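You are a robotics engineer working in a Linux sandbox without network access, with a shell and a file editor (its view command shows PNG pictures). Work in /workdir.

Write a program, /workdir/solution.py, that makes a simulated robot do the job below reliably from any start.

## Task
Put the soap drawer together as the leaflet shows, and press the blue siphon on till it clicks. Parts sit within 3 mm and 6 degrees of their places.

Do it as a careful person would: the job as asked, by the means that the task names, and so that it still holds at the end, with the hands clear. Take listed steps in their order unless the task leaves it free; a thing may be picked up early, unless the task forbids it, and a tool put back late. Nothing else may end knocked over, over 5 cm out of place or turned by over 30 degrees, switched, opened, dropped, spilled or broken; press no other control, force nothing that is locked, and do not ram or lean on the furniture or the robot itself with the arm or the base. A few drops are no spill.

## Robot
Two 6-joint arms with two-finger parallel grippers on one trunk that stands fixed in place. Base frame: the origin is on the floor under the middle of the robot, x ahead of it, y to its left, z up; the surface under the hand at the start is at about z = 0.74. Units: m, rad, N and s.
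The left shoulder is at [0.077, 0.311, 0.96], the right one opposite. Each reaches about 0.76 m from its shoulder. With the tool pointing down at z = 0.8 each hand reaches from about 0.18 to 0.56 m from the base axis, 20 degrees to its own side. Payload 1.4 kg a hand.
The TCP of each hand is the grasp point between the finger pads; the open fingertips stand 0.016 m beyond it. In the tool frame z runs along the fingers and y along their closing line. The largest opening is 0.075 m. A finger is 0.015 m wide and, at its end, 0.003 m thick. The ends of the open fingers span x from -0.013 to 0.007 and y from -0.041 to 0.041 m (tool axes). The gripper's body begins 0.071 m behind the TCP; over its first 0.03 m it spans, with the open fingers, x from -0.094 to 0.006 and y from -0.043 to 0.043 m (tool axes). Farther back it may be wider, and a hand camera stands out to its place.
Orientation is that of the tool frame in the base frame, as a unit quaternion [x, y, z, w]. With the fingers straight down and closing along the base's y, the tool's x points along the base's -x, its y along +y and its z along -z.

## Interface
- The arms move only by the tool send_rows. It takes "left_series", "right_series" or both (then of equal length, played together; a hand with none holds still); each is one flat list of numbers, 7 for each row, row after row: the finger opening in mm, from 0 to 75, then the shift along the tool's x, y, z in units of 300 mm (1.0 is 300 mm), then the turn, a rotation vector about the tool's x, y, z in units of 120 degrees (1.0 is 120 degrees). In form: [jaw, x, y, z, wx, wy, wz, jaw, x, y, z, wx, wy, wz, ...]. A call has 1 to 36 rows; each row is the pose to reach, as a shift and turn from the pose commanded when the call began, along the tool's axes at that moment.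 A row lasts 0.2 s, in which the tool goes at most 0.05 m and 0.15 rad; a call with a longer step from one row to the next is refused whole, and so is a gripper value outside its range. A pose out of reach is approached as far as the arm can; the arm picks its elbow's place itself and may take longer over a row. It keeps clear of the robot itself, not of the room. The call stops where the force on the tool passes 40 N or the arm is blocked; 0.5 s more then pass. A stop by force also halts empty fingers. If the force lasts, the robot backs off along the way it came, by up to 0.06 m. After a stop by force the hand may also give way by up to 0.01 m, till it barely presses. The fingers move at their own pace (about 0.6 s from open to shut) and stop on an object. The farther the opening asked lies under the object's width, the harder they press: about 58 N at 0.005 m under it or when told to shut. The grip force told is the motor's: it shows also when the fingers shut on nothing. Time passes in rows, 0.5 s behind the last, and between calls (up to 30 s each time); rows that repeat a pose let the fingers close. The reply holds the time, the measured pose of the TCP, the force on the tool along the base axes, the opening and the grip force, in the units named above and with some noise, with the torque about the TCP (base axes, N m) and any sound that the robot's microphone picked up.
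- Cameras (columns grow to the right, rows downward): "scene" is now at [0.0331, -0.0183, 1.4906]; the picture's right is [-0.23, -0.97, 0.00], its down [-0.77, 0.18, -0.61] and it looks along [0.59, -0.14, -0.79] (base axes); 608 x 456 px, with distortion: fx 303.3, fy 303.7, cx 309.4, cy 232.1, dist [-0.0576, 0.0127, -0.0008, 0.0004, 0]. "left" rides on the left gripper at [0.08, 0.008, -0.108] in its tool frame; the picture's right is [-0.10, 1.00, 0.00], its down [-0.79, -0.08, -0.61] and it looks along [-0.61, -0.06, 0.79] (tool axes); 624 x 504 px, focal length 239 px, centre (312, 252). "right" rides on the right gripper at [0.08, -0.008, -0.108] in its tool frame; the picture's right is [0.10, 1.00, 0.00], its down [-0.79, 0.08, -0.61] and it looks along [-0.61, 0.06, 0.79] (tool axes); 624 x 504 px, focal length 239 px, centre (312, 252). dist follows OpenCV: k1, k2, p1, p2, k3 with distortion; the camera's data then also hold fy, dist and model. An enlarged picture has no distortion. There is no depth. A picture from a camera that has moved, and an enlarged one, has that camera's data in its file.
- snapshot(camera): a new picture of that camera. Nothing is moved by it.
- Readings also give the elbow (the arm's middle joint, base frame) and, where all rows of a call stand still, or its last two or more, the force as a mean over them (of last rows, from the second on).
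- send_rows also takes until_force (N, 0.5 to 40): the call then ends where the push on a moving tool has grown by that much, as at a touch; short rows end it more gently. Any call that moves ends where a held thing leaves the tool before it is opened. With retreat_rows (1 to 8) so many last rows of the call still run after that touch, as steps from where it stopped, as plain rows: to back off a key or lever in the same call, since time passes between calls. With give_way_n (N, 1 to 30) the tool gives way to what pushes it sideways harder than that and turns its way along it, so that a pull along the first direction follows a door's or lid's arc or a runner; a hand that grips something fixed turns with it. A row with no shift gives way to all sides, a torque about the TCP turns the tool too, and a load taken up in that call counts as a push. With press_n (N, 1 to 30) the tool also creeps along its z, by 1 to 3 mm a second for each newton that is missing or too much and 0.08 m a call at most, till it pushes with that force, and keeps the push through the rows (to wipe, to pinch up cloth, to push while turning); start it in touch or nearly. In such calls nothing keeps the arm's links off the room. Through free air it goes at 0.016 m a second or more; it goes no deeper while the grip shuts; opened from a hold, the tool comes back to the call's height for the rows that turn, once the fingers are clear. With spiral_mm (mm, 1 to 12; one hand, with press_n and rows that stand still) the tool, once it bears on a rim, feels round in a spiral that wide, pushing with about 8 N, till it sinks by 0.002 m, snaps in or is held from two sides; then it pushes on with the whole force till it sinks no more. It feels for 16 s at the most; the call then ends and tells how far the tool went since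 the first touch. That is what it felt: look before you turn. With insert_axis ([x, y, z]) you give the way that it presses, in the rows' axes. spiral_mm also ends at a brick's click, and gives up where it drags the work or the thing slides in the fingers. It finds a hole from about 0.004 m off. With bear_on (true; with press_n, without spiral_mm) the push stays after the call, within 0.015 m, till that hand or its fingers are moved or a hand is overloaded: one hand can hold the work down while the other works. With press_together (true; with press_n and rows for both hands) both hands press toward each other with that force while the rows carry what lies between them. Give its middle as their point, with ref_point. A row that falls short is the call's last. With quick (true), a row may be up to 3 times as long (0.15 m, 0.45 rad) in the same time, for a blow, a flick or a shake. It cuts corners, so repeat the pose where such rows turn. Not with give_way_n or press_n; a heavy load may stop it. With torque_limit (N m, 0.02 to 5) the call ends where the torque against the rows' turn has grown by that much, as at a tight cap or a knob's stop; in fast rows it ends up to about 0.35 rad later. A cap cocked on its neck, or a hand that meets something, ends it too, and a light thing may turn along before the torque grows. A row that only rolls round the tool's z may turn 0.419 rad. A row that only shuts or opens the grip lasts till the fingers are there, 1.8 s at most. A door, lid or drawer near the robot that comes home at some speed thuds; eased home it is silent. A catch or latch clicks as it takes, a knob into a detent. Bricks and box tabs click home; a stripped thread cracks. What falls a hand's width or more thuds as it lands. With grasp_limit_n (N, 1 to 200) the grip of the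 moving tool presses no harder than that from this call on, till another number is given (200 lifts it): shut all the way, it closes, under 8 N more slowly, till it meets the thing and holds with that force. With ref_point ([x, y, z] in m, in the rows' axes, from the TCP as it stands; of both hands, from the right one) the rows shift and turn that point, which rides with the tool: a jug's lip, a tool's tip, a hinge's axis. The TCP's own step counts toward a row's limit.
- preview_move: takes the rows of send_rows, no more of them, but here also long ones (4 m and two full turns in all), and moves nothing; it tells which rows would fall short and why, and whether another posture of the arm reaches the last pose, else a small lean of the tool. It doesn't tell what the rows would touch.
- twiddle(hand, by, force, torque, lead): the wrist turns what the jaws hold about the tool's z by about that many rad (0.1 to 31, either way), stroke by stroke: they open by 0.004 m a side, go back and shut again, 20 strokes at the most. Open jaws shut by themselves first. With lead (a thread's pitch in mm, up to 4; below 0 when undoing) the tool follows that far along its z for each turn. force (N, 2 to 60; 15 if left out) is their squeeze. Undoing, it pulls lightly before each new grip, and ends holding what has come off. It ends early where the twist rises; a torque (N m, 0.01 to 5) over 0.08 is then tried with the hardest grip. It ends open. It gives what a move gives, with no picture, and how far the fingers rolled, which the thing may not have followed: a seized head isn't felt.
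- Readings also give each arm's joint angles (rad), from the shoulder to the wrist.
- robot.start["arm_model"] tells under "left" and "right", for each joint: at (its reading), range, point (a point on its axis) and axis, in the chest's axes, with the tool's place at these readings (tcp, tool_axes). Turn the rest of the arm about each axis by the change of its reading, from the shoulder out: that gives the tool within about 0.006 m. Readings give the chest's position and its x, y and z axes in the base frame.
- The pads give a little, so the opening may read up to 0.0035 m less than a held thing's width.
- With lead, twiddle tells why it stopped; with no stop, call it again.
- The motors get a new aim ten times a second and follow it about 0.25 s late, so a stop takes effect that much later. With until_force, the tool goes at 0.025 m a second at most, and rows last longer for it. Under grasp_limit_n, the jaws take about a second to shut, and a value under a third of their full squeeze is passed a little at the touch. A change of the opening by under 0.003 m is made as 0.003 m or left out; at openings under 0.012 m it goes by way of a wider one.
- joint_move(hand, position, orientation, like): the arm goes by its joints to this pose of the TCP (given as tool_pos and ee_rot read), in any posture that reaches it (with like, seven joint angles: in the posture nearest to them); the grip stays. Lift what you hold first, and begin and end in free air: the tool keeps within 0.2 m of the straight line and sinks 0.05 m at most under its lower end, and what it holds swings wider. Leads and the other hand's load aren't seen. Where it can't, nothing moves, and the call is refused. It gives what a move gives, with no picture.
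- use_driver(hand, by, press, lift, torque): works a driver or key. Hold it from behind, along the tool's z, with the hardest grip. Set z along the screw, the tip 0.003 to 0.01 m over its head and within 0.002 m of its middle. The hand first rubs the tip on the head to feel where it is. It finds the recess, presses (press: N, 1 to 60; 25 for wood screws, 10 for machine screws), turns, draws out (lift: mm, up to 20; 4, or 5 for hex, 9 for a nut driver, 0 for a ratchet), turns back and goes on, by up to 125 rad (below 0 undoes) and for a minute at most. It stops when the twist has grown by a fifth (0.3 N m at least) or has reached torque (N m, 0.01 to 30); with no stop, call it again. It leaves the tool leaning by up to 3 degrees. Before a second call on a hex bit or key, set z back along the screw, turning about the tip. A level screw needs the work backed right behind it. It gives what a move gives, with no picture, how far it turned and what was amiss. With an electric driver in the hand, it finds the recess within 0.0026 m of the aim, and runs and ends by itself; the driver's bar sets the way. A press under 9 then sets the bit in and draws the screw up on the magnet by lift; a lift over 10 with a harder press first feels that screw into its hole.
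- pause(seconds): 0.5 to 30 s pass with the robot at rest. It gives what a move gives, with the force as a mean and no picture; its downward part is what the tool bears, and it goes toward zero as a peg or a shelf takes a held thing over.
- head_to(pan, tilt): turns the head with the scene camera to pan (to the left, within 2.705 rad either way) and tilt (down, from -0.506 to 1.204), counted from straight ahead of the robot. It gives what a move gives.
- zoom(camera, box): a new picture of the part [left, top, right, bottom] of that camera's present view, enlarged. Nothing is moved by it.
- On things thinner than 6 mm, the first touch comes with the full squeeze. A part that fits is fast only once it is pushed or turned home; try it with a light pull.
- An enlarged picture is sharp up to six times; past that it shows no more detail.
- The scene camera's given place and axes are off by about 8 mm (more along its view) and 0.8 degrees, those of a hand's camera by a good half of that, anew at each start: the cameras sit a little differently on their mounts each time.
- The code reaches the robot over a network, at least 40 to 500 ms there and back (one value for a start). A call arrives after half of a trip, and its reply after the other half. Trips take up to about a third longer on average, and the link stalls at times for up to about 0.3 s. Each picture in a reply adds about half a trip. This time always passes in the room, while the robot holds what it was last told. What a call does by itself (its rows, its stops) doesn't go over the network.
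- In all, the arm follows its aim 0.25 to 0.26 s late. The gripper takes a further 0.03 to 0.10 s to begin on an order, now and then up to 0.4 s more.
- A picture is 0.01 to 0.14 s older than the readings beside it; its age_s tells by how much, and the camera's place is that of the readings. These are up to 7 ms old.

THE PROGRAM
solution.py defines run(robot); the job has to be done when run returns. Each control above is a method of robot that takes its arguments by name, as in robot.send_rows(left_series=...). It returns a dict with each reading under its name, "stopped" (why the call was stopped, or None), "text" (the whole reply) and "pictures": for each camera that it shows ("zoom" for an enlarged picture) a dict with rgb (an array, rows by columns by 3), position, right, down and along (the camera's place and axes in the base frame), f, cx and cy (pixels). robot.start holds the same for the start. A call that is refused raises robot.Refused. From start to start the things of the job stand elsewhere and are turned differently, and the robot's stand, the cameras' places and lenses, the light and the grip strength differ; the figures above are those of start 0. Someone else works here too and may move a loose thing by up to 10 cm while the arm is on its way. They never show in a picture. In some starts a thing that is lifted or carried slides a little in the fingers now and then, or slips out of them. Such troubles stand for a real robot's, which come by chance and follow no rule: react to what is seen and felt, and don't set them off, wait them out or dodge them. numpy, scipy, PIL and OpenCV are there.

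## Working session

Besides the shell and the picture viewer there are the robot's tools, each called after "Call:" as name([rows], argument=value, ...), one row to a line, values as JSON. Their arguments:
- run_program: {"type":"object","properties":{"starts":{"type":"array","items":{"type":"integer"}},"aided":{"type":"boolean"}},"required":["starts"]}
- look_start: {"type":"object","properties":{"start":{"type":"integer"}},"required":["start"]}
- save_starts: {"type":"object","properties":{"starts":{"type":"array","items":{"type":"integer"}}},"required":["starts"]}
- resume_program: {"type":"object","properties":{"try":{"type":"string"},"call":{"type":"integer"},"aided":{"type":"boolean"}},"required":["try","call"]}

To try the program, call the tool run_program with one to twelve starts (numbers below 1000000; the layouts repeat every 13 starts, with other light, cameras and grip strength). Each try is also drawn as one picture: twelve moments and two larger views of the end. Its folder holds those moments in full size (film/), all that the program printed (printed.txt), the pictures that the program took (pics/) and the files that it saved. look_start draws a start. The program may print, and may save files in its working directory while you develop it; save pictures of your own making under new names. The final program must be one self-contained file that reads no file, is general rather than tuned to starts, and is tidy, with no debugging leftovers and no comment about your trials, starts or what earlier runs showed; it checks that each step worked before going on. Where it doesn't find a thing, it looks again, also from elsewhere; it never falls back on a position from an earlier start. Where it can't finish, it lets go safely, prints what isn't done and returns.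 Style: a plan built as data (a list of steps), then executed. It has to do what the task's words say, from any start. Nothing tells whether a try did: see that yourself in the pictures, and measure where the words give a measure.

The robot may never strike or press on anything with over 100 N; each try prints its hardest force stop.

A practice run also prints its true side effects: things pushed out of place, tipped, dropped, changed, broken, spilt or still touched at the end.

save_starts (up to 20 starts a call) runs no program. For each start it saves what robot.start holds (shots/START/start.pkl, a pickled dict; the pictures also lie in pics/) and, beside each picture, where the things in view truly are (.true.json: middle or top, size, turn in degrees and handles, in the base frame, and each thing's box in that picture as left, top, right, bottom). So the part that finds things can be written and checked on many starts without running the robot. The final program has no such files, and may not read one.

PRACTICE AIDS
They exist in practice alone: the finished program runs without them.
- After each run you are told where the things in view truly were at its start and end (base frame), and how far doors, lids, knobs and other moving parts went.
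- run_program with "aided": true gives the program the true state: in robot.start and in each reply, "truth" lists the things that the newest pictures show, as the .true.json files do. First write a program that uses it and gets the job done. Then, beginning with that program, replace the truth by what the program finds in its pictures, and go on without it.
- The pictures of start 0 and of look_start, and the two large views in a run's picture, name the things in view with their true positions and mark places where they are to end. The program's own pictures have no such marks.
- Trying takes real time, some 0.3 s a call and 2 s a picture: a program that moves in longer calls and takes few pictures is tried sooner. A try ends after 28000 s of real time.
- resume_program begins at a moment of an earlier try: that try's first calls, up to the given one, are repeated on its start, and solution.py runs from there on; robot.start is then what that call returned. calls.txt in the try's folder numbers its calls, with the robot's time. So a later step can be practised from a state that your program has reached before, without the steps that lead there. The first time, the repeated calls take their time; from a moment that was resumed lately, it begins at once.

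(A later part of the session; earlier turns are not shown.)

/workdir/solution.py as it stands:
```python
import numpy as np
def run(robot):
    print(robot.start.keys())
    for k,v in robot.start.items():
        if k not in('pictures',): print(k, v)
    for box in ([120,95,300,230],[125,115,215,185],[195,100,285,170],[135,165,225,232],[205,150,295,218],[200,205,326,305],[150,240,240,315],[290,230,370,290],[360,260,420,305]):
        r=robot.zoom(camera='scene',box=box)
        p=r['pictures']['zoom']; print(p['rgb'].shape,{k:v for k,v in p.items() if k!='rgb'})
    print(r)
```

View /tmp/a.png

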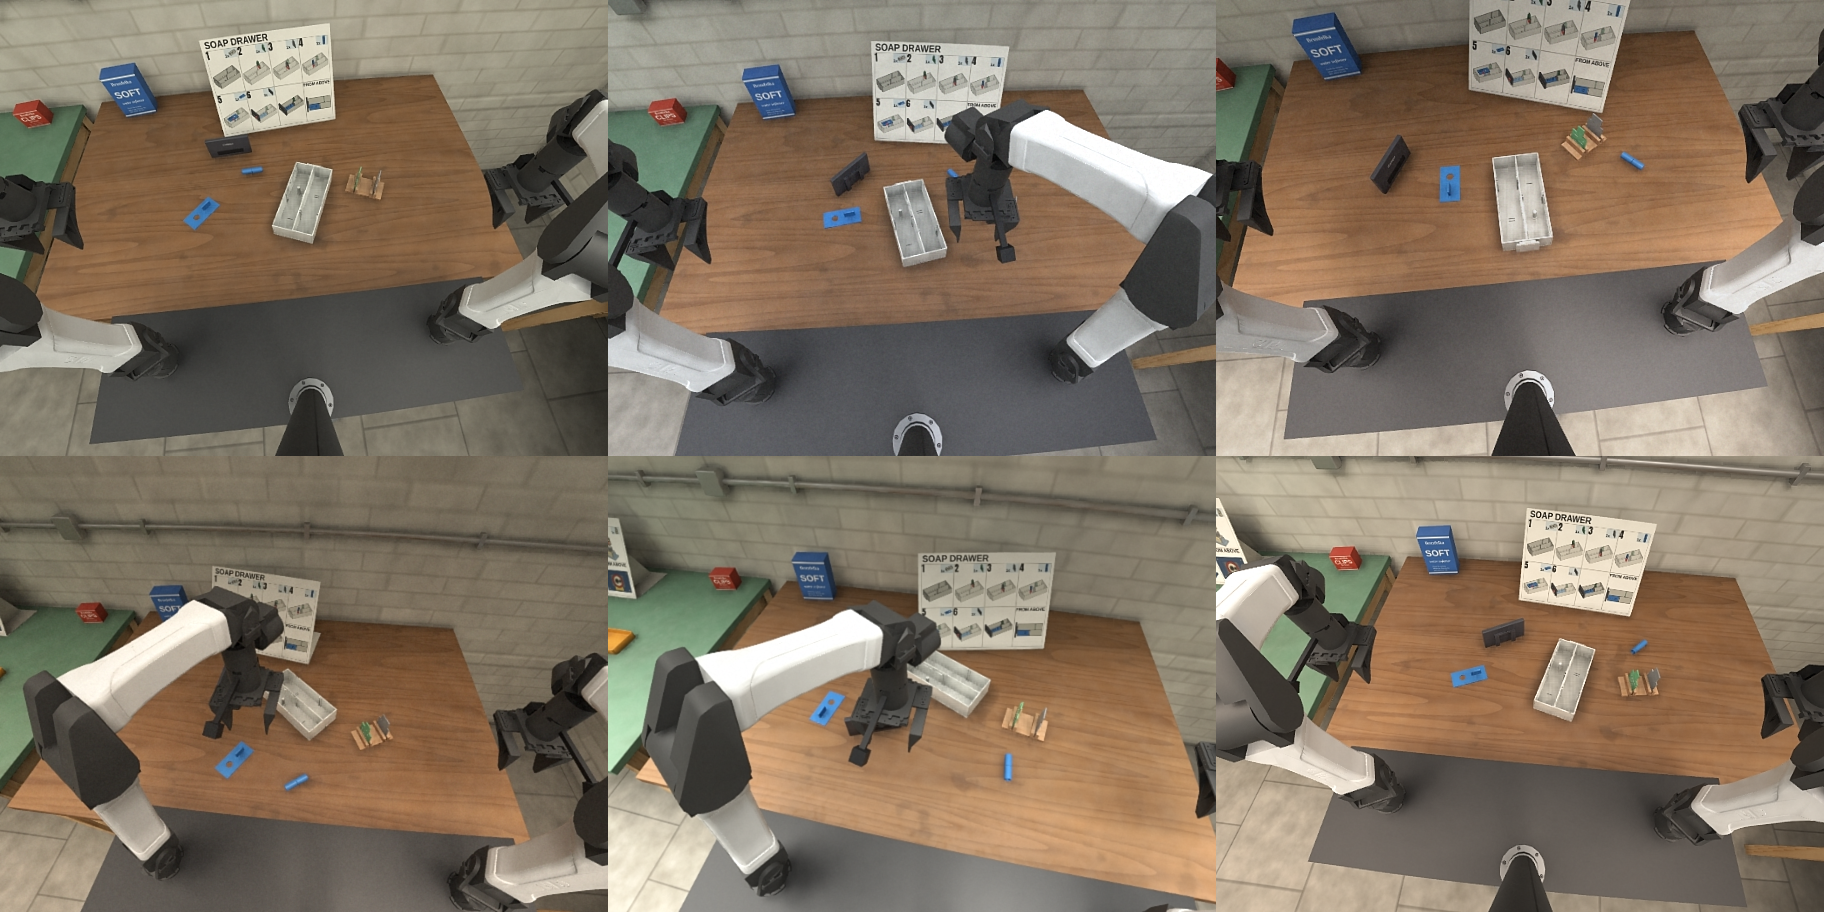

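View /tmp/b.png

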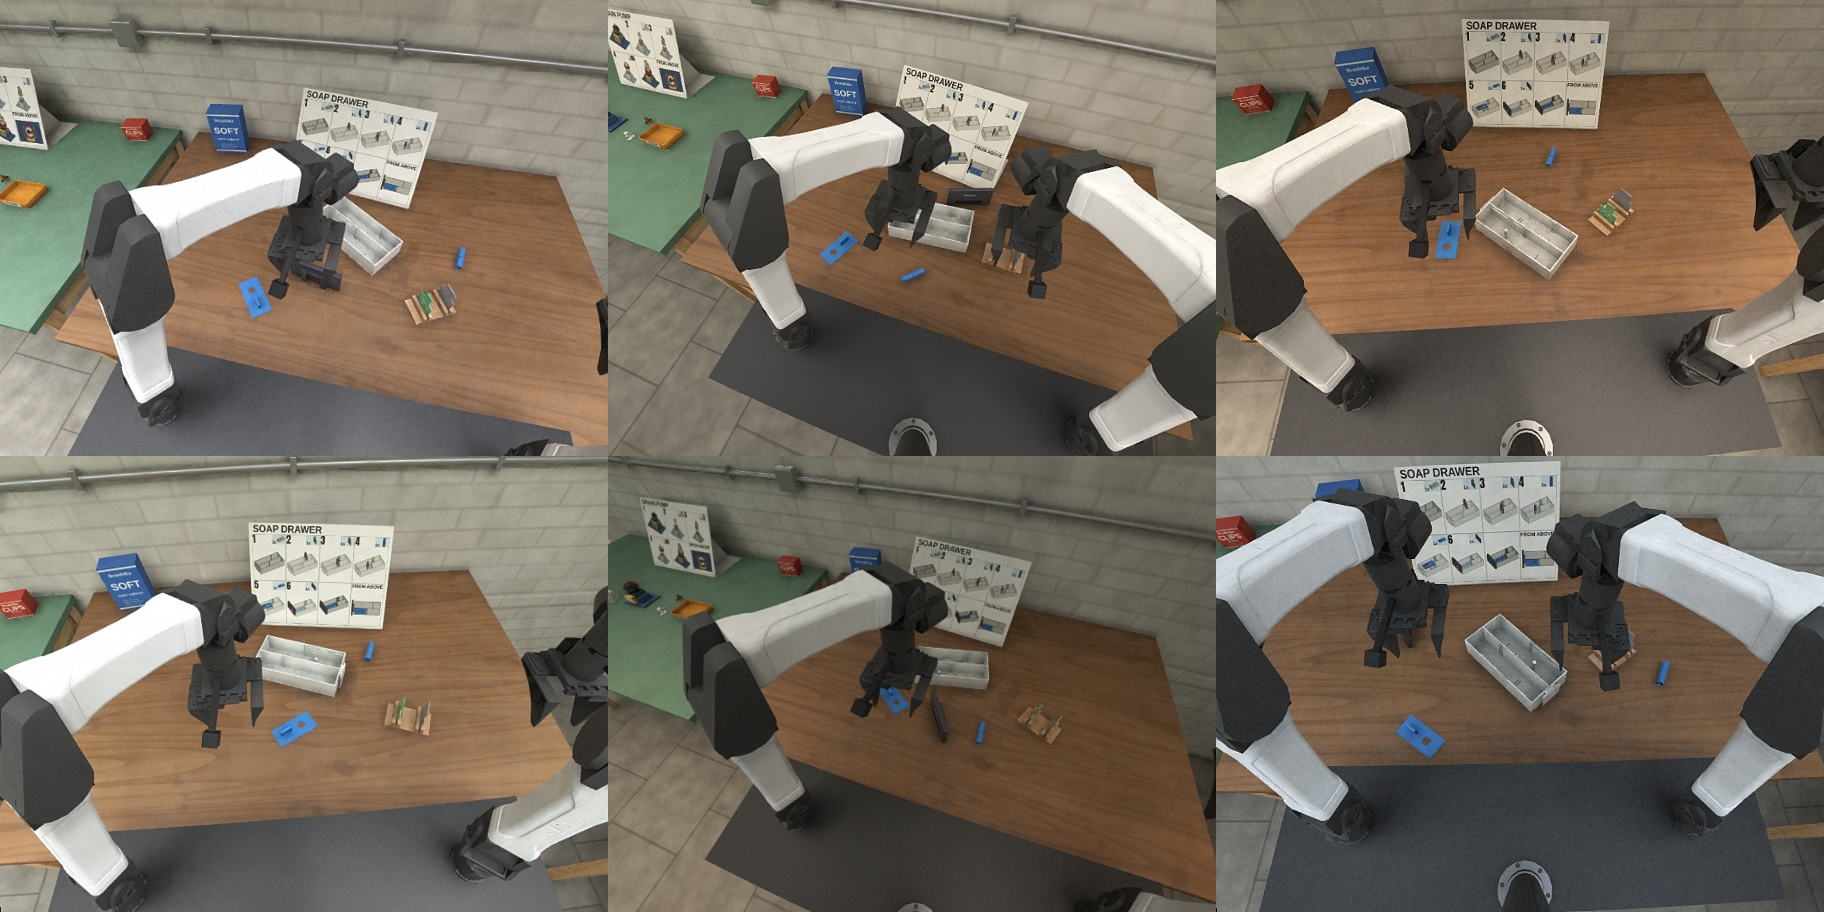

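View /workdir/runs/001_start0/film.png

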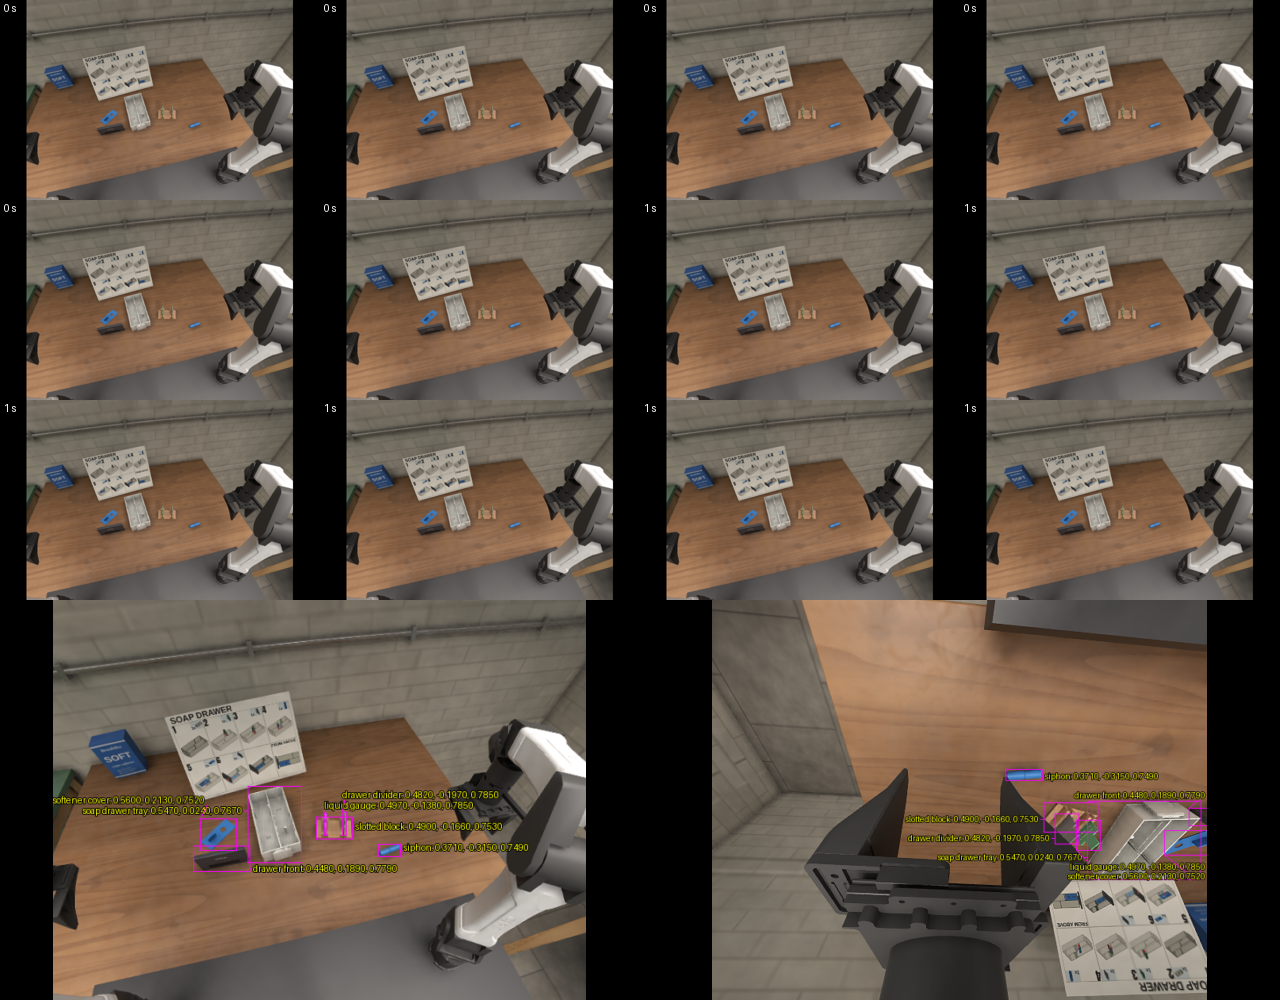

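```bash
cd /workdir; cat runs/001_start0/calls.txt; python3 -c "
import numpy,scipy,cv2,PIL;print(numpy.__version__,scipy.__version__,cv2.__version__,PIL.__version__)
import matplotlib"; pip list 2>/dev/null
```

```text
1 0.1 s zoom
2 0.2 s zoom
3 0.3 s zoom
4 0.4 s zoom
5 0.6 s zoom
6 0.7 s zoom
7 0.8 s zoom
8 0.9 s zoom
9 1.0 s zoom
2.3.5 1.16.1 4.12.0 12.3.0
Traceback (most recent call last):
  File "<string>", line 3, in <module>
    import matplotlib
ModuleNotFoundError: No module named 'matplotlib'
```

```bash
mkdir -p /workdir/dev; cd /workdir/dev; cat > base0.py <<'E'
import numpy as np, pickle, time
from scipy.spatial.transform import Rotation as Rot
np.set_printoptions(precision=4,suppress=True,linewidth=200)
def pose(R=np.eye(3),p=(0,0,0)):
    T=np.eye(4);T[:3,:3]=R;T[:3,3]=p;return T
def rv(v): return Rot.from_rotvec(v).as_matrix()
def lg(R): return Rot.from_matrix(R).as_rotvec()
inv=np.linalg.inv
DOWN=np.diag([-1.,1,-1])
def down(yaw,tilt=0): return rv([0,0,yaw])@rv([0,-tilt,0])@DOWN
class Arm:
    def __init__(s,robot,side):
        s.robot,s.side=robot,side; s.last=robot.start; s.cmd=s.read(); s.jaw=75
    def read(s):
        return pose(Rot.from_quat(s.last[s.side+'_ee_rot']).as_matrix(),s.last[s.side+'_tool_pos'])
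    def send(s,Ts,jaw=None,**kw):
        if jaw is not None: s.jaw=jaw
        rows=[]
        for T in Ts:
            D=inv(s.cmd)@T
            rows+=[s.jaw,*(D[:3,3]/.3),*(lg(D[:3,:3])/np.radians(120))]
        s.last=s.robot.send_rows(**{s.side+'_series':[float(x) for x in rows]},**kw)
        s.cmd=Ts[-1].copy()
        if s.last['stopped']: print('STOP',s.last['stopped'])
        return s.last
    def move(s,T,jaw=None,step=.03,hold=0,**kw):
        w=lg(T[:3,:3]@s.cmd[:3,:3].T); d=T[:3,3]-s.cmd[:3,3]
        n=int(max(1,np.ceil(max(np.linalg.norm(d)/step,np.linalg.norm(w)/.12))))
        Ts=[pose(rv(w*k/n)@s.cmd[:3,:3],s.cmd[:3,3]+d*k/n) for k in range(1,n+1)]+[T]*hold
        for i in range(0,len(Ts),16): r=s.send(Ts[i:i+16],jaw,**kw)
        return r
def proj(p,X):
    d=np.asarray(X)-p['position']; x=d@p['right']/(d@p['along']); y=d@p['down']/(d@p['along'])
    if 'dist' in p:
        k1,k2,p1,p2,k3=p['dist']; r2=x*x+y*y; g=1+k1*r2+k2*r2*r2
        x,y=x*g+2*p1*x*y+p2*(r2+2*x*x),y*g+p1*(r2+2*y*y)+2*p2*x*y
    return np.stack([p['f']*x+p['cx'],p.get('fy',p['f'])*y+p['cy']],-1)
def zoom_at(robot,cam,p,X,w):
    u,v=proj(p,X); H,W=p['rgb'].shape[:2]; h=w*H/W
    u=np.clip(u,w/2,W-w/2);v=np.clip(v,h/2,H-h/2)
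    return robot.zoom(camera=cam,box=[float(u-w/2),float(v-h/2),float(u+w/2),float(v+h/2)])['pictures']['zoom']
E
cat > e1.py <<'E'
def run(robot):
    L,R=Arm(robot,'left'),Arm(robot,'right')
    for a,sg in((L,1),(R,-1)):
        t=time.time()
        r=a.move(pose(down(sg*.6),[.22,sg*.50,1.0]))
        print(time.time()-t,list(r.get('pictures',{})),r['text'])
    r=robot.head_to(pan=0,tilt=0.98); print(list(r.get('pictures',{})),r['text'])
    r=robot.snapshot(camera='scene'); p=r['pictures']['scene']; T={t['name']:t for t in r['truth']}
    out={'truth':T,'scene':p}
    for n,w in(('soap drawer tray',135),('slotted block',80),('softener cover',80),('drawer front',90),('siphon',60)):
        t=time.time()
        out[n]=zoom_at(robot,'scene',p,T[n]['centre'],w); print(time.time()-t)
    out['leaflet']=zoom_at(robot,'scene',p,[.85,0,.85],200)
    pickle.dump(out,open('data.pkl','wb'))
E
cat base0.py e1.py > ../solution.py
```

```text
(no output)
```

Call:
run_program(starts=[0,1,2,3,4,5,6,7,8,9,10,11], aided=true)

```text
start 0: the program crashed; ended at 5 s after 5 calls; force stops 0; side effects: none; picture: runs/003_start0/film.png
truly, at the start (base frame, m): soap drawer tray middle [0.547, 0.024, 0.767], turned 6.0 degrees; liquid gauge middle [0.497, -0.138, 0.785], turned -105.0 degrees; drawer divider middle [0.482, -0.197, 0.785], turned -105.0 degrees; softener cover middle [0.56, 0.213, 0.752], turned -48.0 degrees; drawer front middle [0.448, 0.189, 0.779], turned 1.0 degrees; siphon middle [0.371, -0.315, 0.749], turned 98.0 degrees; slotted block middle [0.49, -0.166, 0.753], turned -105.0 degrees
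truly, at the end (base frame, m): soap drawer tray middle [0.547, 0.024, 0.767], turned 6.0 degrees; liquid gauge middle [0.497, -0.138, 0.785], turned -105.0 degrees; drawer divider middle [0.482, -0.197, 0.785], turned -105.0 degrees; softener cover middle [0.56, 0.213, 0.752], turned -48.0 degrees; drawer front middle [0.448, 0.189, 0.779], turned 1.0 degrees; siphon middle [0.371, -0.315, 0.749], turned 98.0 degrees
1]
right_contact_force: [0.9, 0.2, -0.5]
right_ft_torque: [-0.01, 0.0, -0.01]
right_opening: 0.075
right_gripper_force: 0.2
right_joint angles: [-0.567, 0.087, 0.0, 1.78, 1.271, 1.58, -0.562]
right_elbow: [0.0961, -0.323, 1.223]
left joints allow a turn about the tool's z of: [1.92, -2.443]
chest position: [-0.0, -0.0001, 0.9599]
chest axes: [[1.0, 0.0, 0.0], [0.0, 1.0, 0.0], [0.0, 0.0, 1.0]]
head pan, tilt: [-0.227, 0.915]
0.8291831016540527 [] time_s: 3.2
left_tool_pos: [0.2205, 0.5009, 0.9992]
left_ee_rot: [-0.292, 0.956, 0.002, -0.002]
left_contact_force: [-0.3, -0.7, -0.5]
left_ft_torque: [0.0, 0.0, -0.05]
left_opening: 0.075
left_gripper_force: 0.0
left_joint angles: [-0.85, 0.106, 0.0, 1.637, 1.398, 1.576, -0.257]
left_elbow: [0.092, 0.3359, 1.223]
right_tool_pos: [0.2193, -0.5008, 1.0006]
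right_ee_rot: [0.293, 0.956, -0.003, 0.001]
right_contact_force: [-1.9, 1.6, -1.0]
right_ft_torque: [0.0, 0.01, -0.01]
right_opening: 0.075
right_gripper_force: 0.1
right_joint angles: [-0.853, 0.098, 0.0, 1.641, 1.398, 1.576, -0.258]
right_elbow: [0.0901, -0.335, 1.2231]
right joints allow a turn about the tool's z of: [2.443, -1.92]
chest position: [-0.0, -0.0001, 0.9599]
chest axes: [[1.0, 0.0, 0.0], [0.0, 1.0, 0.0], [0.0, 0.0, 1.0]]
head pan, tilt: [-0.227, 0.915]
[] time_s: 4.4
left_tool_pos: [0.2205, 0.5009, 0.9992]
left_ee_rot: [-0.292, 0.956, 0.002, -0.002]
left_contact_force: [-1.0, -0.6, -0.8]
left_ft_torque: [0.05, -0.01, 0.0]
left_opening: 0.075
left_gripper_force: 0.0
left_joint angles: [-0.85, 0.106, 0.0, 1.637, 1.398, 1.576, -0.257]
left_elbow: [0.092, 0.3359, 1.223]
right_tool_pos: [0.2193, -0.501, 1.0006]
right_ee_rot: [0.292, 0.956, -0.003, 0.001]
right_contact_force: [-1.4, 1.5, -0.7]
right_ft_torque: [-0.03, -0.01, 0.05]
right_opening: 0.075
right_gripper_force: 0.1
right_joint angles: [-0.853, 0.098, 0.0, 1.641, 1.398, 1.576, -0.258]
right_elbow: [0.0901, -0.335, 1.2231]
chest position: [-0.0, -0.0001, 0.9599]
chest axes: [[1.0, 0.0, 0.0], [0.0, 1.0, 0.0], [0.0, 0.0, 1.0]]
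head pan, tilt: [0.0, 0.977]
0.5411965847015381
Traceback (most recent call last):
  File "solution.py", line 53, in run
    out[n]=zoom_at(robot,'scene',p,T[n]['centre'],w); print(time.time()-t)
                                   ~^^^
KeyError: 'slotted block'

start 1: the program crashed; ended at 5 s after 5 calls; force stops 0; side effects: none; picture: runs/003_start1/film.png
truly, at the start (base frame, m): soap drawer tray middle [0.482, -0.038, 0.767], turned 158.0 degrees; liquid gauge middle [0.535, -0.213, 0.785], turned -113.0 degrees; drawer divider middle [0.511, -0.269, 0.785], turned -113.0 degrees; softener cover middle [0.488, 0.288, 0.752], turned 137.0 degrees; drawer front middle [0.725, 0.198, 0.779], turned 4.0 degrees; siphon middle [0.631, 0.125, 0.749], turned 93.0 degrees; slotted block middle [0.524, -0.24, 0.753], turned -113.0 degrees
truly, at the end (base frame, m): soap drawer tray middle [0.482, -0.038, 0.767], turned 158.0 degrees; liquid gauge middle [0.535, -0.213, 0.785], turned -113.0 degrees; drawer divider middle [0.511, -0.269, 0.785], turned -113.0 degrees; softener cover middle [0.488, 0.288, 0.752], turned 137.0 degrees; drawer front middle [0.725, 0.198, 0.779], turned 4.0 degrees; siphon middle [0.631, 0.125, 0.749], turned 93.0 degrees
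1.0, -0.005, 0.0]
right_contact_force: [-0.6, 0.5, -0.5]
right_ft_torque: [-0.02, 0.0, -0.03]
right_opening: 0.0751
right_gripper_force: 0.0
right_joint angles: [-0.641, 0.072, 0.0, 1.794, 1.269, 1.578, -0.634]
right_elbow: [0.0909, -0.3231, 1.2229]
left joints allow a turn about the tool's z of: [1.92, -2.443]
chest position: [0.0001, 0.0, 0.96]
chest axes: [[1.0, 0.0, 0.0], [0.0, 1.0, 0.0], [0.0, 0.0, 1.0]]
head pan, tilt: [-0.105, 1.11]
0.7753615379333496 [] time_s: 3.3
left_tool_pos: [0.2189, 0.5005, 1.0025]
left_ee_rot: [-0.292, 0.956, 0.002, 0.0]
left_contact_force: [-0.3, 0.1, 0.5]
left_ft_torque: [0.02, 0.05, 0.01]
left_opening: 0.0751
left_gripper_force: 0.1
left_joint angles: [-0.853, 0.098, 0.0, 1.634, 1.407, 1.574, -0.262]
left_elbow: [0.09, 0.335, 1.223]
right_tool_pos: [0.2212, -0.5005, 1.0003]
right_ee_rot: [0.292, 0.957, -0.002, 0.002]
right_contact_force: [0.0, 0.7, -0.5]
right_ft_torque: [0.02, 0.01, 0.02]
right_opening: 0.0751
right_gripper_force: 0.1
right_joint angles: [-0.85, 0.101, 0.0, 1.639, 1.396, 1.573, -0.258]
right_elbow: [0.0911, -0.335, 1.2231]
right joints allow a turn about the tool's z of: [2.443, -1.92]
chest position: [0.0001, 0.0, 0.96]
chest axes: [[1.0, 0.0, 0.0], [0.0, 1.0, 0.0], [0.0, 0.0, 1.0]]
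head pan, tilt: [-0.105, 1.11]
[] time_s: 4.6
left_tool_pos: [0.2189, 0.5005, 1.0025]
left_ee_rot: [-0.292, 0.956, 0.002, 0.0]
left_contact_force: [-0.4, -0.2, 0.7]
left_ft_torque: [0.02, 0.01, -0.01]
left_opening: 0.0751
left_gripper_force: 0.0
left_joint angles: [-0.853, 0.098, 0.0, 1.634, 1.407, 1.574, -0.262]
left_elbow: [0.09, 0.335, 1.223]
right_tool_pos: [0.2211, -0.5005, 1.0004]
right_ee_rot: [0.292, 0.957, -0.002, 0.002]
right_contact_force: [0.2, 0.4, -0.5]
right_ft_torque: [0.03, -0.01, 0.01]
right_opening: 0.0751
right_gripper_force: 0.1
right_joint angles: [-0.85, 0.101, 0.0, 1.639, 1.396, 1.573, -0.258]
right_elbow: [0.0911, -0.335, 1.2231]
chest position: [0.0001, 0.0, 0.96]
chest axes: [[1.0, 0.0, 0.0], [0.0, 1.0, 0.0], [0.0, 0.0, 1.0]]
head pan, tilt: [0.002, 0.977]
0.5970079898834229
Traceback (most recent call last):
  File "solution.py", line 53, in run
    out[n]=zoom_at(robot,'scene',p,T[n]['centre'],w); print(time.time()-t)
                                   ~^^^
KeyError: 'slotted block'

start 2: the program ran to its end; ended at 11 s after 10 calls; force stops 0; side effects: none; picture: runs/003_start2/film.png
truly, at the start (base frame, m): soap drawer tray middle [0.471, -0.019, 0.767], turned -168.0 degrees; drawer divider middle [0.481, -0.303, 0.785], turned -108.0 degrees; softener cover middle [0.508, 0.193, 0.752], turned 99.0 degrees; drawer front middle [0.638, 0.162, 0.779], turned -133.0 degrees; siphon middle [0.635, -0.165, 0.749], turned 35.0 degrees; slotted block middle [0.49, -0.273, 0.753], turned -108.0 degrees
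truly, at the end (base frame, m): soap drawer tray middle [0.471, -0.019, 0.767], turned -168.0 degrees; liquid gauge middle [0.499, -0.246, 0.785], turned -108.0 degrees; drawer divider middle [0.481, -0.303, 0.785], turned -108.0 degrees; softener cover middle [0.508, 0.193, 0.752], turned 99.0 degrees; drawer front middle [0.638, 0.162, 0.779], turned -133.0 degrees; siphon middle [0.635, -0.165, 0.749], turned 35.0 degrees; slotted block middle [0.49, -0.273, 0.753], turned -108.0 degrees
4]
left_ee_rot: [-0.293, 0.956, 0.004, 0.001]
left_contact_force: [-0.9, -1.0, -1.4]
left_ft_torque: [0.03, 0.0, 0.03]
left_opening: 0.0752
left_gripper_force: 0.1
left_joint angles: [-0.848, 0.101, 0.0, 1.639, 1.396, 1.576, -0.253]
left_elbow: [0.0911, 0.3351, 1.2229]
right_tool_pos: [0.3002, -0.1467, 0.9697]
right_ee_rot: [-0.001, 1.0, 0.003, 0.0]
right_contact_force: [-0.6, -0.1, -1.4]
right_ft_torque: [-0.02, 0.0, -0.04]
right_opening: 0.0752
right_gripper_force: 0.1
right_joint angles: [0.492, 0.19, 0.0, 1.656, 1.292, 1.566, 0.49]
right_elbow: [0.1219, -0.2669, 1.219]
left joints allow a turn about the tool's z of: [1.92, -2.443]
chest position: [0.0001, 0.0002, 0.96]
chest axes: [[1.0, 0.0, 0.0], [0.0, 1.0, 0.0], [0.0, 0.0, 1.0]]
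head pan, tilt: [-0.08, 1.042]
1.6043140888214111 [] time_s: 5.3
left_tool_pos: [0.2211, 0.5007, 1.0005]
left_ee_rot: [-0.292, 0.956, 0.004, 0.001]
left_contact_force: [-0.7, 0.1, -0.3]
left_ft_torque: [0.04, 0.07, -0.02]
left_opening: 0.0752
left_gripper_force: 0.1
left_joint angles: [-0.848, 0.101, 0.0, 1.637, 1.396, 1.578, -0.253]
left_elbow: [0.0911, 0.3351, 1.2229]
right_tool_pos: [0.2201, -0.5006, 0.9995]
right_ee_rot: [0.297, 0.955, -0.003, 0.003]
right_contact_force: [-1.9, 0.6, -0.9]
right_ft_torque: [0.02, 0.0, 0.04]
right_opening: 0.0752
right_gripper_force: 0.1
right_joint angles: [-0.853, 0.098, 0.0, 1.646, 1.393, 1.573, -0.251]
right_elbow: [0.0901, -0.3341, 1.2233]
right joints allow a turn about the tool's z of: [2.443, -1.92]
chest position: [0.0001, 0.0002, 0.96]
chest axes: [[1.0, 0.0, 0.0], [0.0, 1.0, 0.0], [0.0, 0.0, 1.0]]
head pan, tilt: [-0.08, 1.042]
[] time_s: 6.7
left_tool_pos: [0.2211, 0.5008, 1.0005]
left_ee_rot: [-0.292, 0.956, 0.004, 0.001]
left_contact_force: [-1.4, -0.9, -0.6]
left_ft_torque: [0.0, 0.02, -0.02]
left_opening: 0.0752
left_gripper_force: 0.1
left_joint angles: [-0.848, 0.101, 0.0, 1.637, 1.396, 1.578, -0.253]
left_elbow: [0.0911, 0.3351, 1.2229]
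right_tool_pos: [0.2202, -0.5008, 0.9996]
right_ee_rot: [0.297, 0.955, -0.003, 0.003]
right_contact_force: [-0.9, 1.6, -1.1]
right_ft_torque: [0.0, -0.03, -0.01]
right_opening: 0.0752
right_gripper_force: 0.0
right_joint angles: [-0.853, 0.098, 0.0, 1.644, 1.393, 1.573, -0.251]
right_elbow: [0.0901, -0.3341, 1.2233]
chest position: [0.0001, 0.0002, 0.96]
chest axes: [[1.0, 0.0, 0.0], [0.0, 1.0, 0.0], [0.0, 0.0, 1.0]]
head pan, tilt: [0.0, 0.977]
0.792853593826294
0.7489762306213379
0.6620080471038818
0.6068205833435059
0.5927989482879639

start 3: the program crashed; ended at 6 s after 5 calls; force stops 0; side effects: none; picture: runs/003_start3/film.png
truly, at the start (base frame, m): soap drawer tray middle [0.388, -0.025, 0.767], turned 2.0 degrees; liquid gauge middle [0.558, -0.199, 0.785], turned -56.0 degrees; drawer divider middle [0.591, -0.249, 0.785], turned -56.0 degrees; softener cover middle [0.477, 0.161, 0.752], turned -1.0 degrees; drawer front middle [0.53, 0.313, 0.779], turned 64.0 degrees; siphon middle [0.494, -0.344, 0.749], turned -136.0 degrees
truly, at the end (base frame, m): soap drawer tray middle [0.388, -0.025, 0.767], turned 2.0 degrees; liquid gauge middle [0.558, -0.199, 0.785], turned -56.0 degrees; drawer divider middle [0.591, -0.249, 0.785], turned -56.0 degrees; softener cover middle [0.477, 0.161, 0.752], turned -1.0 degrees; drawer front middle [0.53, 0.313, 0.779], turned 64.0 degrees; siphon middle [0.494, -0.344, 0.749], turned -136.0 degrees
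ntact_force: [0.0, -0.2, -0.2]
right_ft_torque: [0.0, 0.02, 0.02]
right_opening: 0.0749
right_gripper_force: 0.2
right_joint angles: [-0.574, 0.084, 0.0, 1.553, 1.497, 1.576, -0.571]
right_elbow: [0.0959, -0.3229, 1.2231]
left joints allow a turn about the tool's z of: [1.92, -2.443]
chest position: [-0.0002, 0.0001, 0.96]
chest axes: [[1.0, 0.0, 0.0], [0.0, 1.0, 0.0], [0.0, 0.0, 1.0]]
head pan, tilt: [-0.106, 1.169]
0.8484020233154297 [] time_s: 3.5
left_tool_pos: [0.2204, 0.5011, 1.0001]
left_ee_rot: [-0.293, 0.956, 0.002, 0.001]
left_contact_force: [-0.2, -0.1, -0.7]
left_ft_torque: [0.04, -0.03, 0.0]
left_opening: 0.0749
left_gripper_force: 0.1
left_joint angles: [-0.852, 0.103, 0.0, 1.637, 1.398, 1.574, -0.257]
left_elbow: [0.091, 0.3349, 1.2231]
right_tool_pos: [0.2186, -0.5009, 0.9998]
right_ee_rot: [0.293, 0.956, -0.001, -0.002]
right_contact_force: [0.7, -0.7, 0.5]
right_ft_torque: [0.06, 0.01, 0.03]
right_opening: 0.0749
right_gripper_force: 0.0
right_joint angles: [-0.855, 0.103, 0.0, 1.639, 1.401, 1.576, -0.26]
right_elbow: [0.0909, -0.336, 1.2231]
right joints allow a turn about the tool's z of: [2.443, -1.745]
chest position: [-0.0002, 0.0001, 0.96]
chest axes: [[1.0, 0.0, 0.0], [0.0, 1.0, 0.0], [0.0, 0.0, 1.0]]
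head pan, tilt: [-0.106, 1.169]
[] time_s: 4.9
left_tool_pos: [0.2204, 0.5012, 1.0001]
left_ee_rot: [-0.293, 0.956, 0.002, 0.001]
left_contact_force: [-0.3, -0.1, -0.4]
left_ft_torque: [0.06, -0.03, -0.04]
left_opening: 0.0749
left_gripper_force: 0.0
left_joint angles: [-0.852, 0.103, 0.0, 1.637, 1.398, 1.574, -0.257]
left_elbow: [0.091, 0.3349, 1.2231]
right_tool_pos: [0.2181, -0.5009, 0.9998]
right_ee_rot: [0.293, 0.956, -0.001, -0.003]
right_contact_force: [1.1, 0.1, 0.3]
right_ft_torque: [0.01, 0.02, 0.03]
right_opening: 0.0749
right_gripper_force: 0.2
right_joint angles: [-0.857, 0.103, 0.0, 1.641, 1.403, 1.574, -0.262]
right_elbow: [0.0909, -0.336, 1.2231]
chest position: [-0.0002, 0.0001, 0.96]
chest axes: [[1.0, 0.0, 0.0], [0.0, 1.0, 0.0], [0.0, 0.0, 1.0]]
head pan, tilt: [0.0, 0.979]
0.6729207038879395
Traceback (most recent call last):
  File "solution.py", line 53, in run
    out[n]=zoom_at(robot,'scene',p,T[n]['centre'],w); print(time.time()-t)
                                   ~^^^
KeyError: 'slotted block'

start 4: the program crashed; ended at 7 s after 5 calls; force stops 0; side effects: none; picture: runs/003_start4/film.png
truly, at the start (base frame, m): soap drawer tray middle [0.55, 0.09, 0.767], turned -132.0 degrees; liquid gauge middle [0.445, -0.133, 0.785], turned -65.0 degrees; drawer divider middle [0.471, -0.187, 0.785], turned -65.0 degrees; softener cover middle [0.34, 0.254, 0.752], turned 148.0 degrees; drawer front middle [0.58, 0.353, 0.779], turned 90.0 degrees; siphon middle [0.287, 0.061, 0.749], turned -56.0 degrees; slotted block middle [0.458, -0.159, 0.753], turned -65.0 degrees
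truly, at the end (base frame, m): soap drawer tray middle [0.55, 0.09, 0.767], turned -132.0 degrees; liquid gauge middle [0.445, -0.133, 0.785], turned -65.0 degrees; drawer divider middle [0.471, -0.187, 0.785], turned -65.0 degrees; softener cover middle [0.34, 0.254, 0.752], turned 148.0 degrees; drawer front middle [0.58, 0.353, 0.779], turned 90.0 degrees; siphon middle [0.287, 0.061, 0.749], turned -56.0 degrees
contact_force: [0.0, 0.1, -0.1]
right_ft_torque: [0.07, -0.01, 0.01]
right_opening: 0.075
right_gripper_force: 0.0
right_joint angles: [-0.44, 0.087, 0.0, 1.785, 1.269, 1.58, -0.436]
right_elbow: [0.0989, -0.318, 1.223]
left joints allow a turn about the tool's z of: [1.92, -2.443]
chest position: [-0.0001, -0.0001, 0.9599]
chest axes: [[1.0, 0.0, 0.0], [0.0, 1.0, 0.0], [0.0, 0.0, 1.0]]
head pan, tilt: [0.094, 0.894]
0.7569460868835449 [] time_s: 4.9
left_tool_pos: [0.2206, 0.5014, 1.0018]
left_ee_rot: [-0.298, 0.954, 0.002, 0.001]
left_contact_force: [-0.5, -0.9, -1.0]
left_ft_torque: [-0.02, 0.02, 0.03]
left_opening: 0.075
left_gripper_force: 0.1
left_joint angles: [-0.853, 0.103, 0.0, 1.63, 1.405, 1.574, -0.248]
left_elbow: [0.091, 0.3359, 1.2228]
right_tool_pos: [0.2209, -0.5001, 0.9984]
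right_ee_rot: [0.292, 0.957, -0.002, -0.002]
right_contact_force: [-1.5, 1.4, -1.9]
right_ft_torque: [0.02, 0.0, 0.02]
right_opening: 0.075
right_gripper_force: 0.0
right_joint angles: [-0.848, 0.103, 0.0, 1.644, 1.395, 1.576, -0.255]
right_elbow: [0.091, -0.335, 1.2232]
right joints allow a turn about the tool's z of: [2.443, -1.92]
chest position: [-0.0001, -0.0001, 0.9599]
chest axes: [[1.0, 0.0, 0.0], [0.0, 1.0, 0.0], [0.0, 0.0, 1.0]]
head pan, tilt: [0.094, 0.894]
[] time_s: 6.1
left_tool_pos: [0.2206, 0.5014, 1.0019]
left_ee_rot: [-0.298, 0.954, 0.002, 0.001]
left_contact_force: [0.0, -0.3, -0.4]
left_ft_torque: [0.04, 0.01, -0.02]
left_opening: 0.075
left_gripper_force: 0.1
left_joint angles: [-0.853, 0.103, 0.0, 1.628, 1.405, 1.574, -0.248]
left_elbow: [0.091, 0.3359, 1.2228]
right_tool_pos: [0.2209, -0.5003, 0.9984]
right_ee_rot: [0.292, 0.957, -0.003, -0.001]
right_contact_force: [-0.9, 1.1, -0.5]
right_ft_torque: [-0.02, 0.02, 0.02]
right_opening: 0.075
right_gripper_force: 0.0
right_joint angles: [-0.848, 0.103, 0.0, 1.644, 1.395, 1.576, -0.255]
right_elbow: [0.091, -0.335, 1.2232]
chest position: [-0.0001, -0.0001, 0.9599]
chest axes: [[1.0, 0.0, 0.0], [0.0, 1.0, 0.0], [0.0, 0.0, 1.0]]
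head pan, tilt: [0.0, 0.977]
0.5810756683349609
Traceback (most recent call last):
  File "solution.py", line 53, in run
    out[n]=zoom_at(robot,'scene',p,T[n]['centre'],w); print(time.time()-t)
                                   ~^^^
KeyError: 'slotted block'

start 5: the program crashed; ended at 7 s after 5 calls; force stops 0; side effects: none; picture: runs/003_start5/film.png
truly, at the start (base frame, m): soap drawer tray middle [0.644, 0.073, 0.767], turned -116.0 degrees; liquid gauge middle [0.548, -0.144, 0.785], turned -103.0 degrees; drawer divider middle [0.535, -0.203, 0.785], turned -103.0 degrees; softener cover middle [0.493, 0.388, 0.752], turned -12.0 degrees; drawer front middle [0.452, 0.232, 0.779], turned 22.0 degrees; siphon middle [0.404, -0.129, 0.749], turned 0.0 degrees; slotted block middle [0.542, -0.172, 0.753], turned -103.0 degrees
truly, at the end (base frame, m): soap drawer tray middle [0.644, 0.073, 0.767], turned -116.0 degrees; liquid gauge middle [0.548, -0.144, 0.785], turned -103.0 degrees; drawer divider middle [0.535, -0.203, 0.785], turned -103.0 degrees; softener cover middle [0.493, 0.388, 0.752], turned -12.0 degrees; drawer front middle [0.452, 0.232, 0.779], turned 22.0 degrees; siphon middle [0.404, -0.129, 0.749], turned 0.0 degrees
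contact_force: [-1.0, -0.2, -0.5]
right_ft_torque: [0.0, -0.03, -0.02]
right_opening: 0.075
right_gripper_force: 0.2
right_joint angles: [-0.511, 0.089, 0.0, 1.775, 1.278, 1.58, -0.506]
right_elbow: [0.0981, -0.3209, 1.223]
left joints allow a turn about the tool's z of: [1.92, -2.443]
chest position: [0.0001, -0.0001, 0.9599]
chest axes: [[1.0, 0.0, 0.0], [0.0, 1.0, 0.0], [0.0, 0.0, 1.0]]
head pan, tilt: [0.201, 0.897]
0.8588545322418213 [] time_s: 5.0
left_tool_pos: [0.2196, 0.5011, 1.0009]
left_ee_rot: [-0.297, 0.955, 0.003, 0.003]
left_contact_force: [-0.1, -0.4, -0.3]
left_ft_torque: [0.04, 0.0, 0.01]
left_opening: 0.075
left_gripper_force: 0.1
left_joint angles: [-0.855, 0.098, 0.0, 1.637, 1.4, 1.573, -0.251]
left_elbow: [0.09, 0.3352, 1.2231]
right_tool_pos: [0.2206, -0.5011, 0.9998]
right_ee_rot: [0.291, 0.957, -0.002, 0.001]
right_contact_force: [0.5, -0.3, 0.0]
right_ft_torque: [-0.01, -0.02, 0.01]
right_opening: 0.075
right_gripper_force: 0.0
right_joint angles: [-0.852, 0.101, 0.0, 1.641, 1.396, 1.573, -0.262]
right_elbow: [0.0911, -0.3349, 1.2229]
right joints allow a turn about the tool's z of: [2.443, -1.92]
chest position: [0.0001, -0.0001, 0.9599]
chest axes: [[1.0, 0.0, 0.0], [0.0, 1.0, 0.0], [0.0, 0.0, 1.0]]
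head pan, tilt: [0.201, 0.897]
[] time_s: 6.4
left_tool_pos: [0.2196, 0.5011, 1.0009]
left_ee_rot: [-0.297, 0.955, 0.003, 0.003]
left_contact_force: [-0.4, 0.3, -0.1]
left_ft_torque: [-0.01, -0.02, 0.03]
left_opening: 0.075
left_gripper_force: 0.0
left_joint angles: [-0.855, 0.098, 0.0, 1.637, 1.4, 1.573, -0.251]
left_elbow: [0.09, 0.3352, 1.2231]
right_tool_pos: [0.2206, -0.5009, 0.9998]
right_ee_rot: [0.292, 0.957, -0.002, 0.001]
right_contact_force: [0.2, -0.3, 0.8]
right_ft_torque: [-0.02, -0.01, 0.0]
right_opening: 0.075
right_gripper_force: 0.0
right_joint angles: [-0.852, 0.101, 0.0, 1.641, 1.396, 1.573, -0.26]
right_elbow: [0.0911, -0.3349, 1.2229]
chest position: [0.0001, -0.0001, 0.9599]
chest axes: [[1.0, 0.0, 0.0], [0.0, 1.0, 0.0], [0.0, 0.0, 1.0]]
head pan, tilt: [-0.002, 0.979]
0.7237911224365234
Traceback (most recent call last):
  File "solution.py", line 53, in run
    out[n]=zoom_at(robot,'scene',p,T[n]['centre'],w); print(time.time()-t)
                                   ~^^^
KeyError: 'slotted block'

start 6: the program ran to its end; ended at 5 s after 10 calls; force stops 0; side effects: none; picture: runs/003_start6/film.png
truly, at the start (base frame, m): soap drawer tray middle [0.458, -0.087, 0.767], turned 164.0 degrees; liquid gauge middle [0.457, -0.29, 0.785], turned -83.0 degrees; drawer divider middle [0.464, -0.35, 0.785], turned -83.0 degrees; softener cover middle [0.449, 0.218, 0.752], turned 112.0 degrees; drawer front middle [0.6, 0.121, 0.779], turned -152.0 degrees; siphon middle [0.613, -0.34, 0.749], turned -45.0 degrees; slotted block middle [0.46, -0.319, 0.753], turned -83.0 degrees
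truly, at the end (base frame, m): soap drawer tray middle [0.458, -0.087, 0.767], turned 164.0 degrees; liquid gauge middle [0.457, -0.29, 0.785], turned -83.0 degrees; drawer divider middle [0.464, -0.35, 0.785], turned -83.0 degrees; softener cover middle [0.449, 0.218, 0.752], turned 112.0 degrees; drawer front middle [0.6, 0.121, 0.779], turned -152.0 degrees; siphon middle [0.613, -0.34, 0.749], turned -45.0 degrees; slotted block middle [0.46, -0.319, 0.753], turned -83.0 degrees
1.0012]
left_ee_rot: [-0.293, 0.956, 0.003, 0.0]
left_contact_force: [-0.9, -1.5, -1.2]
left_ft_torque: [0.05, 0.01, 0.0]
left_opening: 0.075
left_gripper_force: 0.0
left_joint angles: [-0.85, 0.099, 0.0, 1.637, 1.401, 1.574, -0.255]
left_elbow: [0.0899, 0.335, 1.2229]
right_tool_pos: [0.2257, -0.5023, 0.9953]
right_ee_rot: [0.002, 1.0, -0.005, -0.002]
right_contact_force: [-0.4, -1.0, 0.8]
right_ft_torque: [-0.03, 0.0, -0.06]
right_opening: 0.075
right_gripper_force: 0.0
right_joint angles: [-0.763, 0.07, 0.0, 1.693, 1.374, 1.581, -0.759]
right_elbow: [0.0881, -0.326, 1.2231]
left joints allow a turn about the tool's z of: [1.92, -2.443]
chest position: [0.0001, 0.0001, 0.96]
chest axes: [[1.0, 0.0, 0.0], [0.0, 1.0, 0.0], [0.0, 0.0, 1.0]]
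head pan, tilt: [0.091, 1.068]
0.7938308715820312 [] time_s: 3.2
left_tool_pos: [0.22, 0.5005, 1.0012]
left_ee_rot: [-0.294, 0.956, 0.003, 0.0]
left_contact_force: [-0.5, -1.4, -1.1]
left_ft_torque: [0.01, 0.04, 0.01]
left_opening: 0.075
left_gripper_force: 0.0
left_joint angles: [-0.852, 0.101, 0.0, 1.635, 1.401, 1.574, -0.255]
left_elbow: [0.0909, 0.335, 1.2232]
right_tool_pos: [0.2201, -0.501, 1.0005]
right_ee_rot: [0.293, 0.956, -0.003, -0.002]
right_contact_force: [-0.1, 1.9, -0.6]
right_ft_torque: [-0.04, 0.02, -0.02]
right_opening: 0.075
right_gripper_force: 0.0
right_joint angles: [-0.85, 0.105, 0.0, 1.634, 1.403, 1.58, -0.255]
right_elbow: [0.0911, -0.3359, 1.2231]
right joints allow a turn about the tool's z of: [2.443, -1.92]
chest position: [0.0001, 0.0001, 0.96]
chest axes: [[1.0, 0.0, 0.0], [0.0, 1.0, 0.0], [0.0, 0.0, 1.0]]
head pan, tilt: [0.091, 1.068]
[] time_s: 4.3
left_tool_pos: [0.22, 0.5006, 1.0012]
left_ee_rot: [-0.294, 0.956, 0.003, 0.001]
left_contact_force: [-0.8, -0.8, -1.1]
left_ft_torque: [0.0, -0.01, -0.02]
left_opening: 0.075
left_gripper_force: 0.1
left_joint angles: [-0.852, 0.101, 0.0, 1.635, 1.403, 1.574, -0.255]
left_elbow: [0.0909, 0.335, 1.2232]
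right_tool_pos: [0.2199, -0.5012, 1.0006]
right_ee_rot: [0.294, 0.956, -0.003, -0.002]
right_contact_force: [0.0, 1.1, -0.5]
right_ft_torque: [-0.01, 0.04, -0.02]
right_opening: 0.075
right_gripper_force: 0.1
right_joint angles: [-0.852, 0.105, 0.0, 1.634, 1.401, 1.578, -0.255]
right_elbow: [0.0911, -0.3359, 1.2231]
chest position: [0.0001, 0.0001, 0.96]
chest axes: [[1.0, 0.0, 0.0], [0.0, 1.0, 0.0], [0.0, 0.0, 1.0]]
head pan, tilt: [0.002, 0.979]
0.5094587802886963
0.5402593612670898
0.49614477157592773
0.4894688129425049
0.43938302993774414

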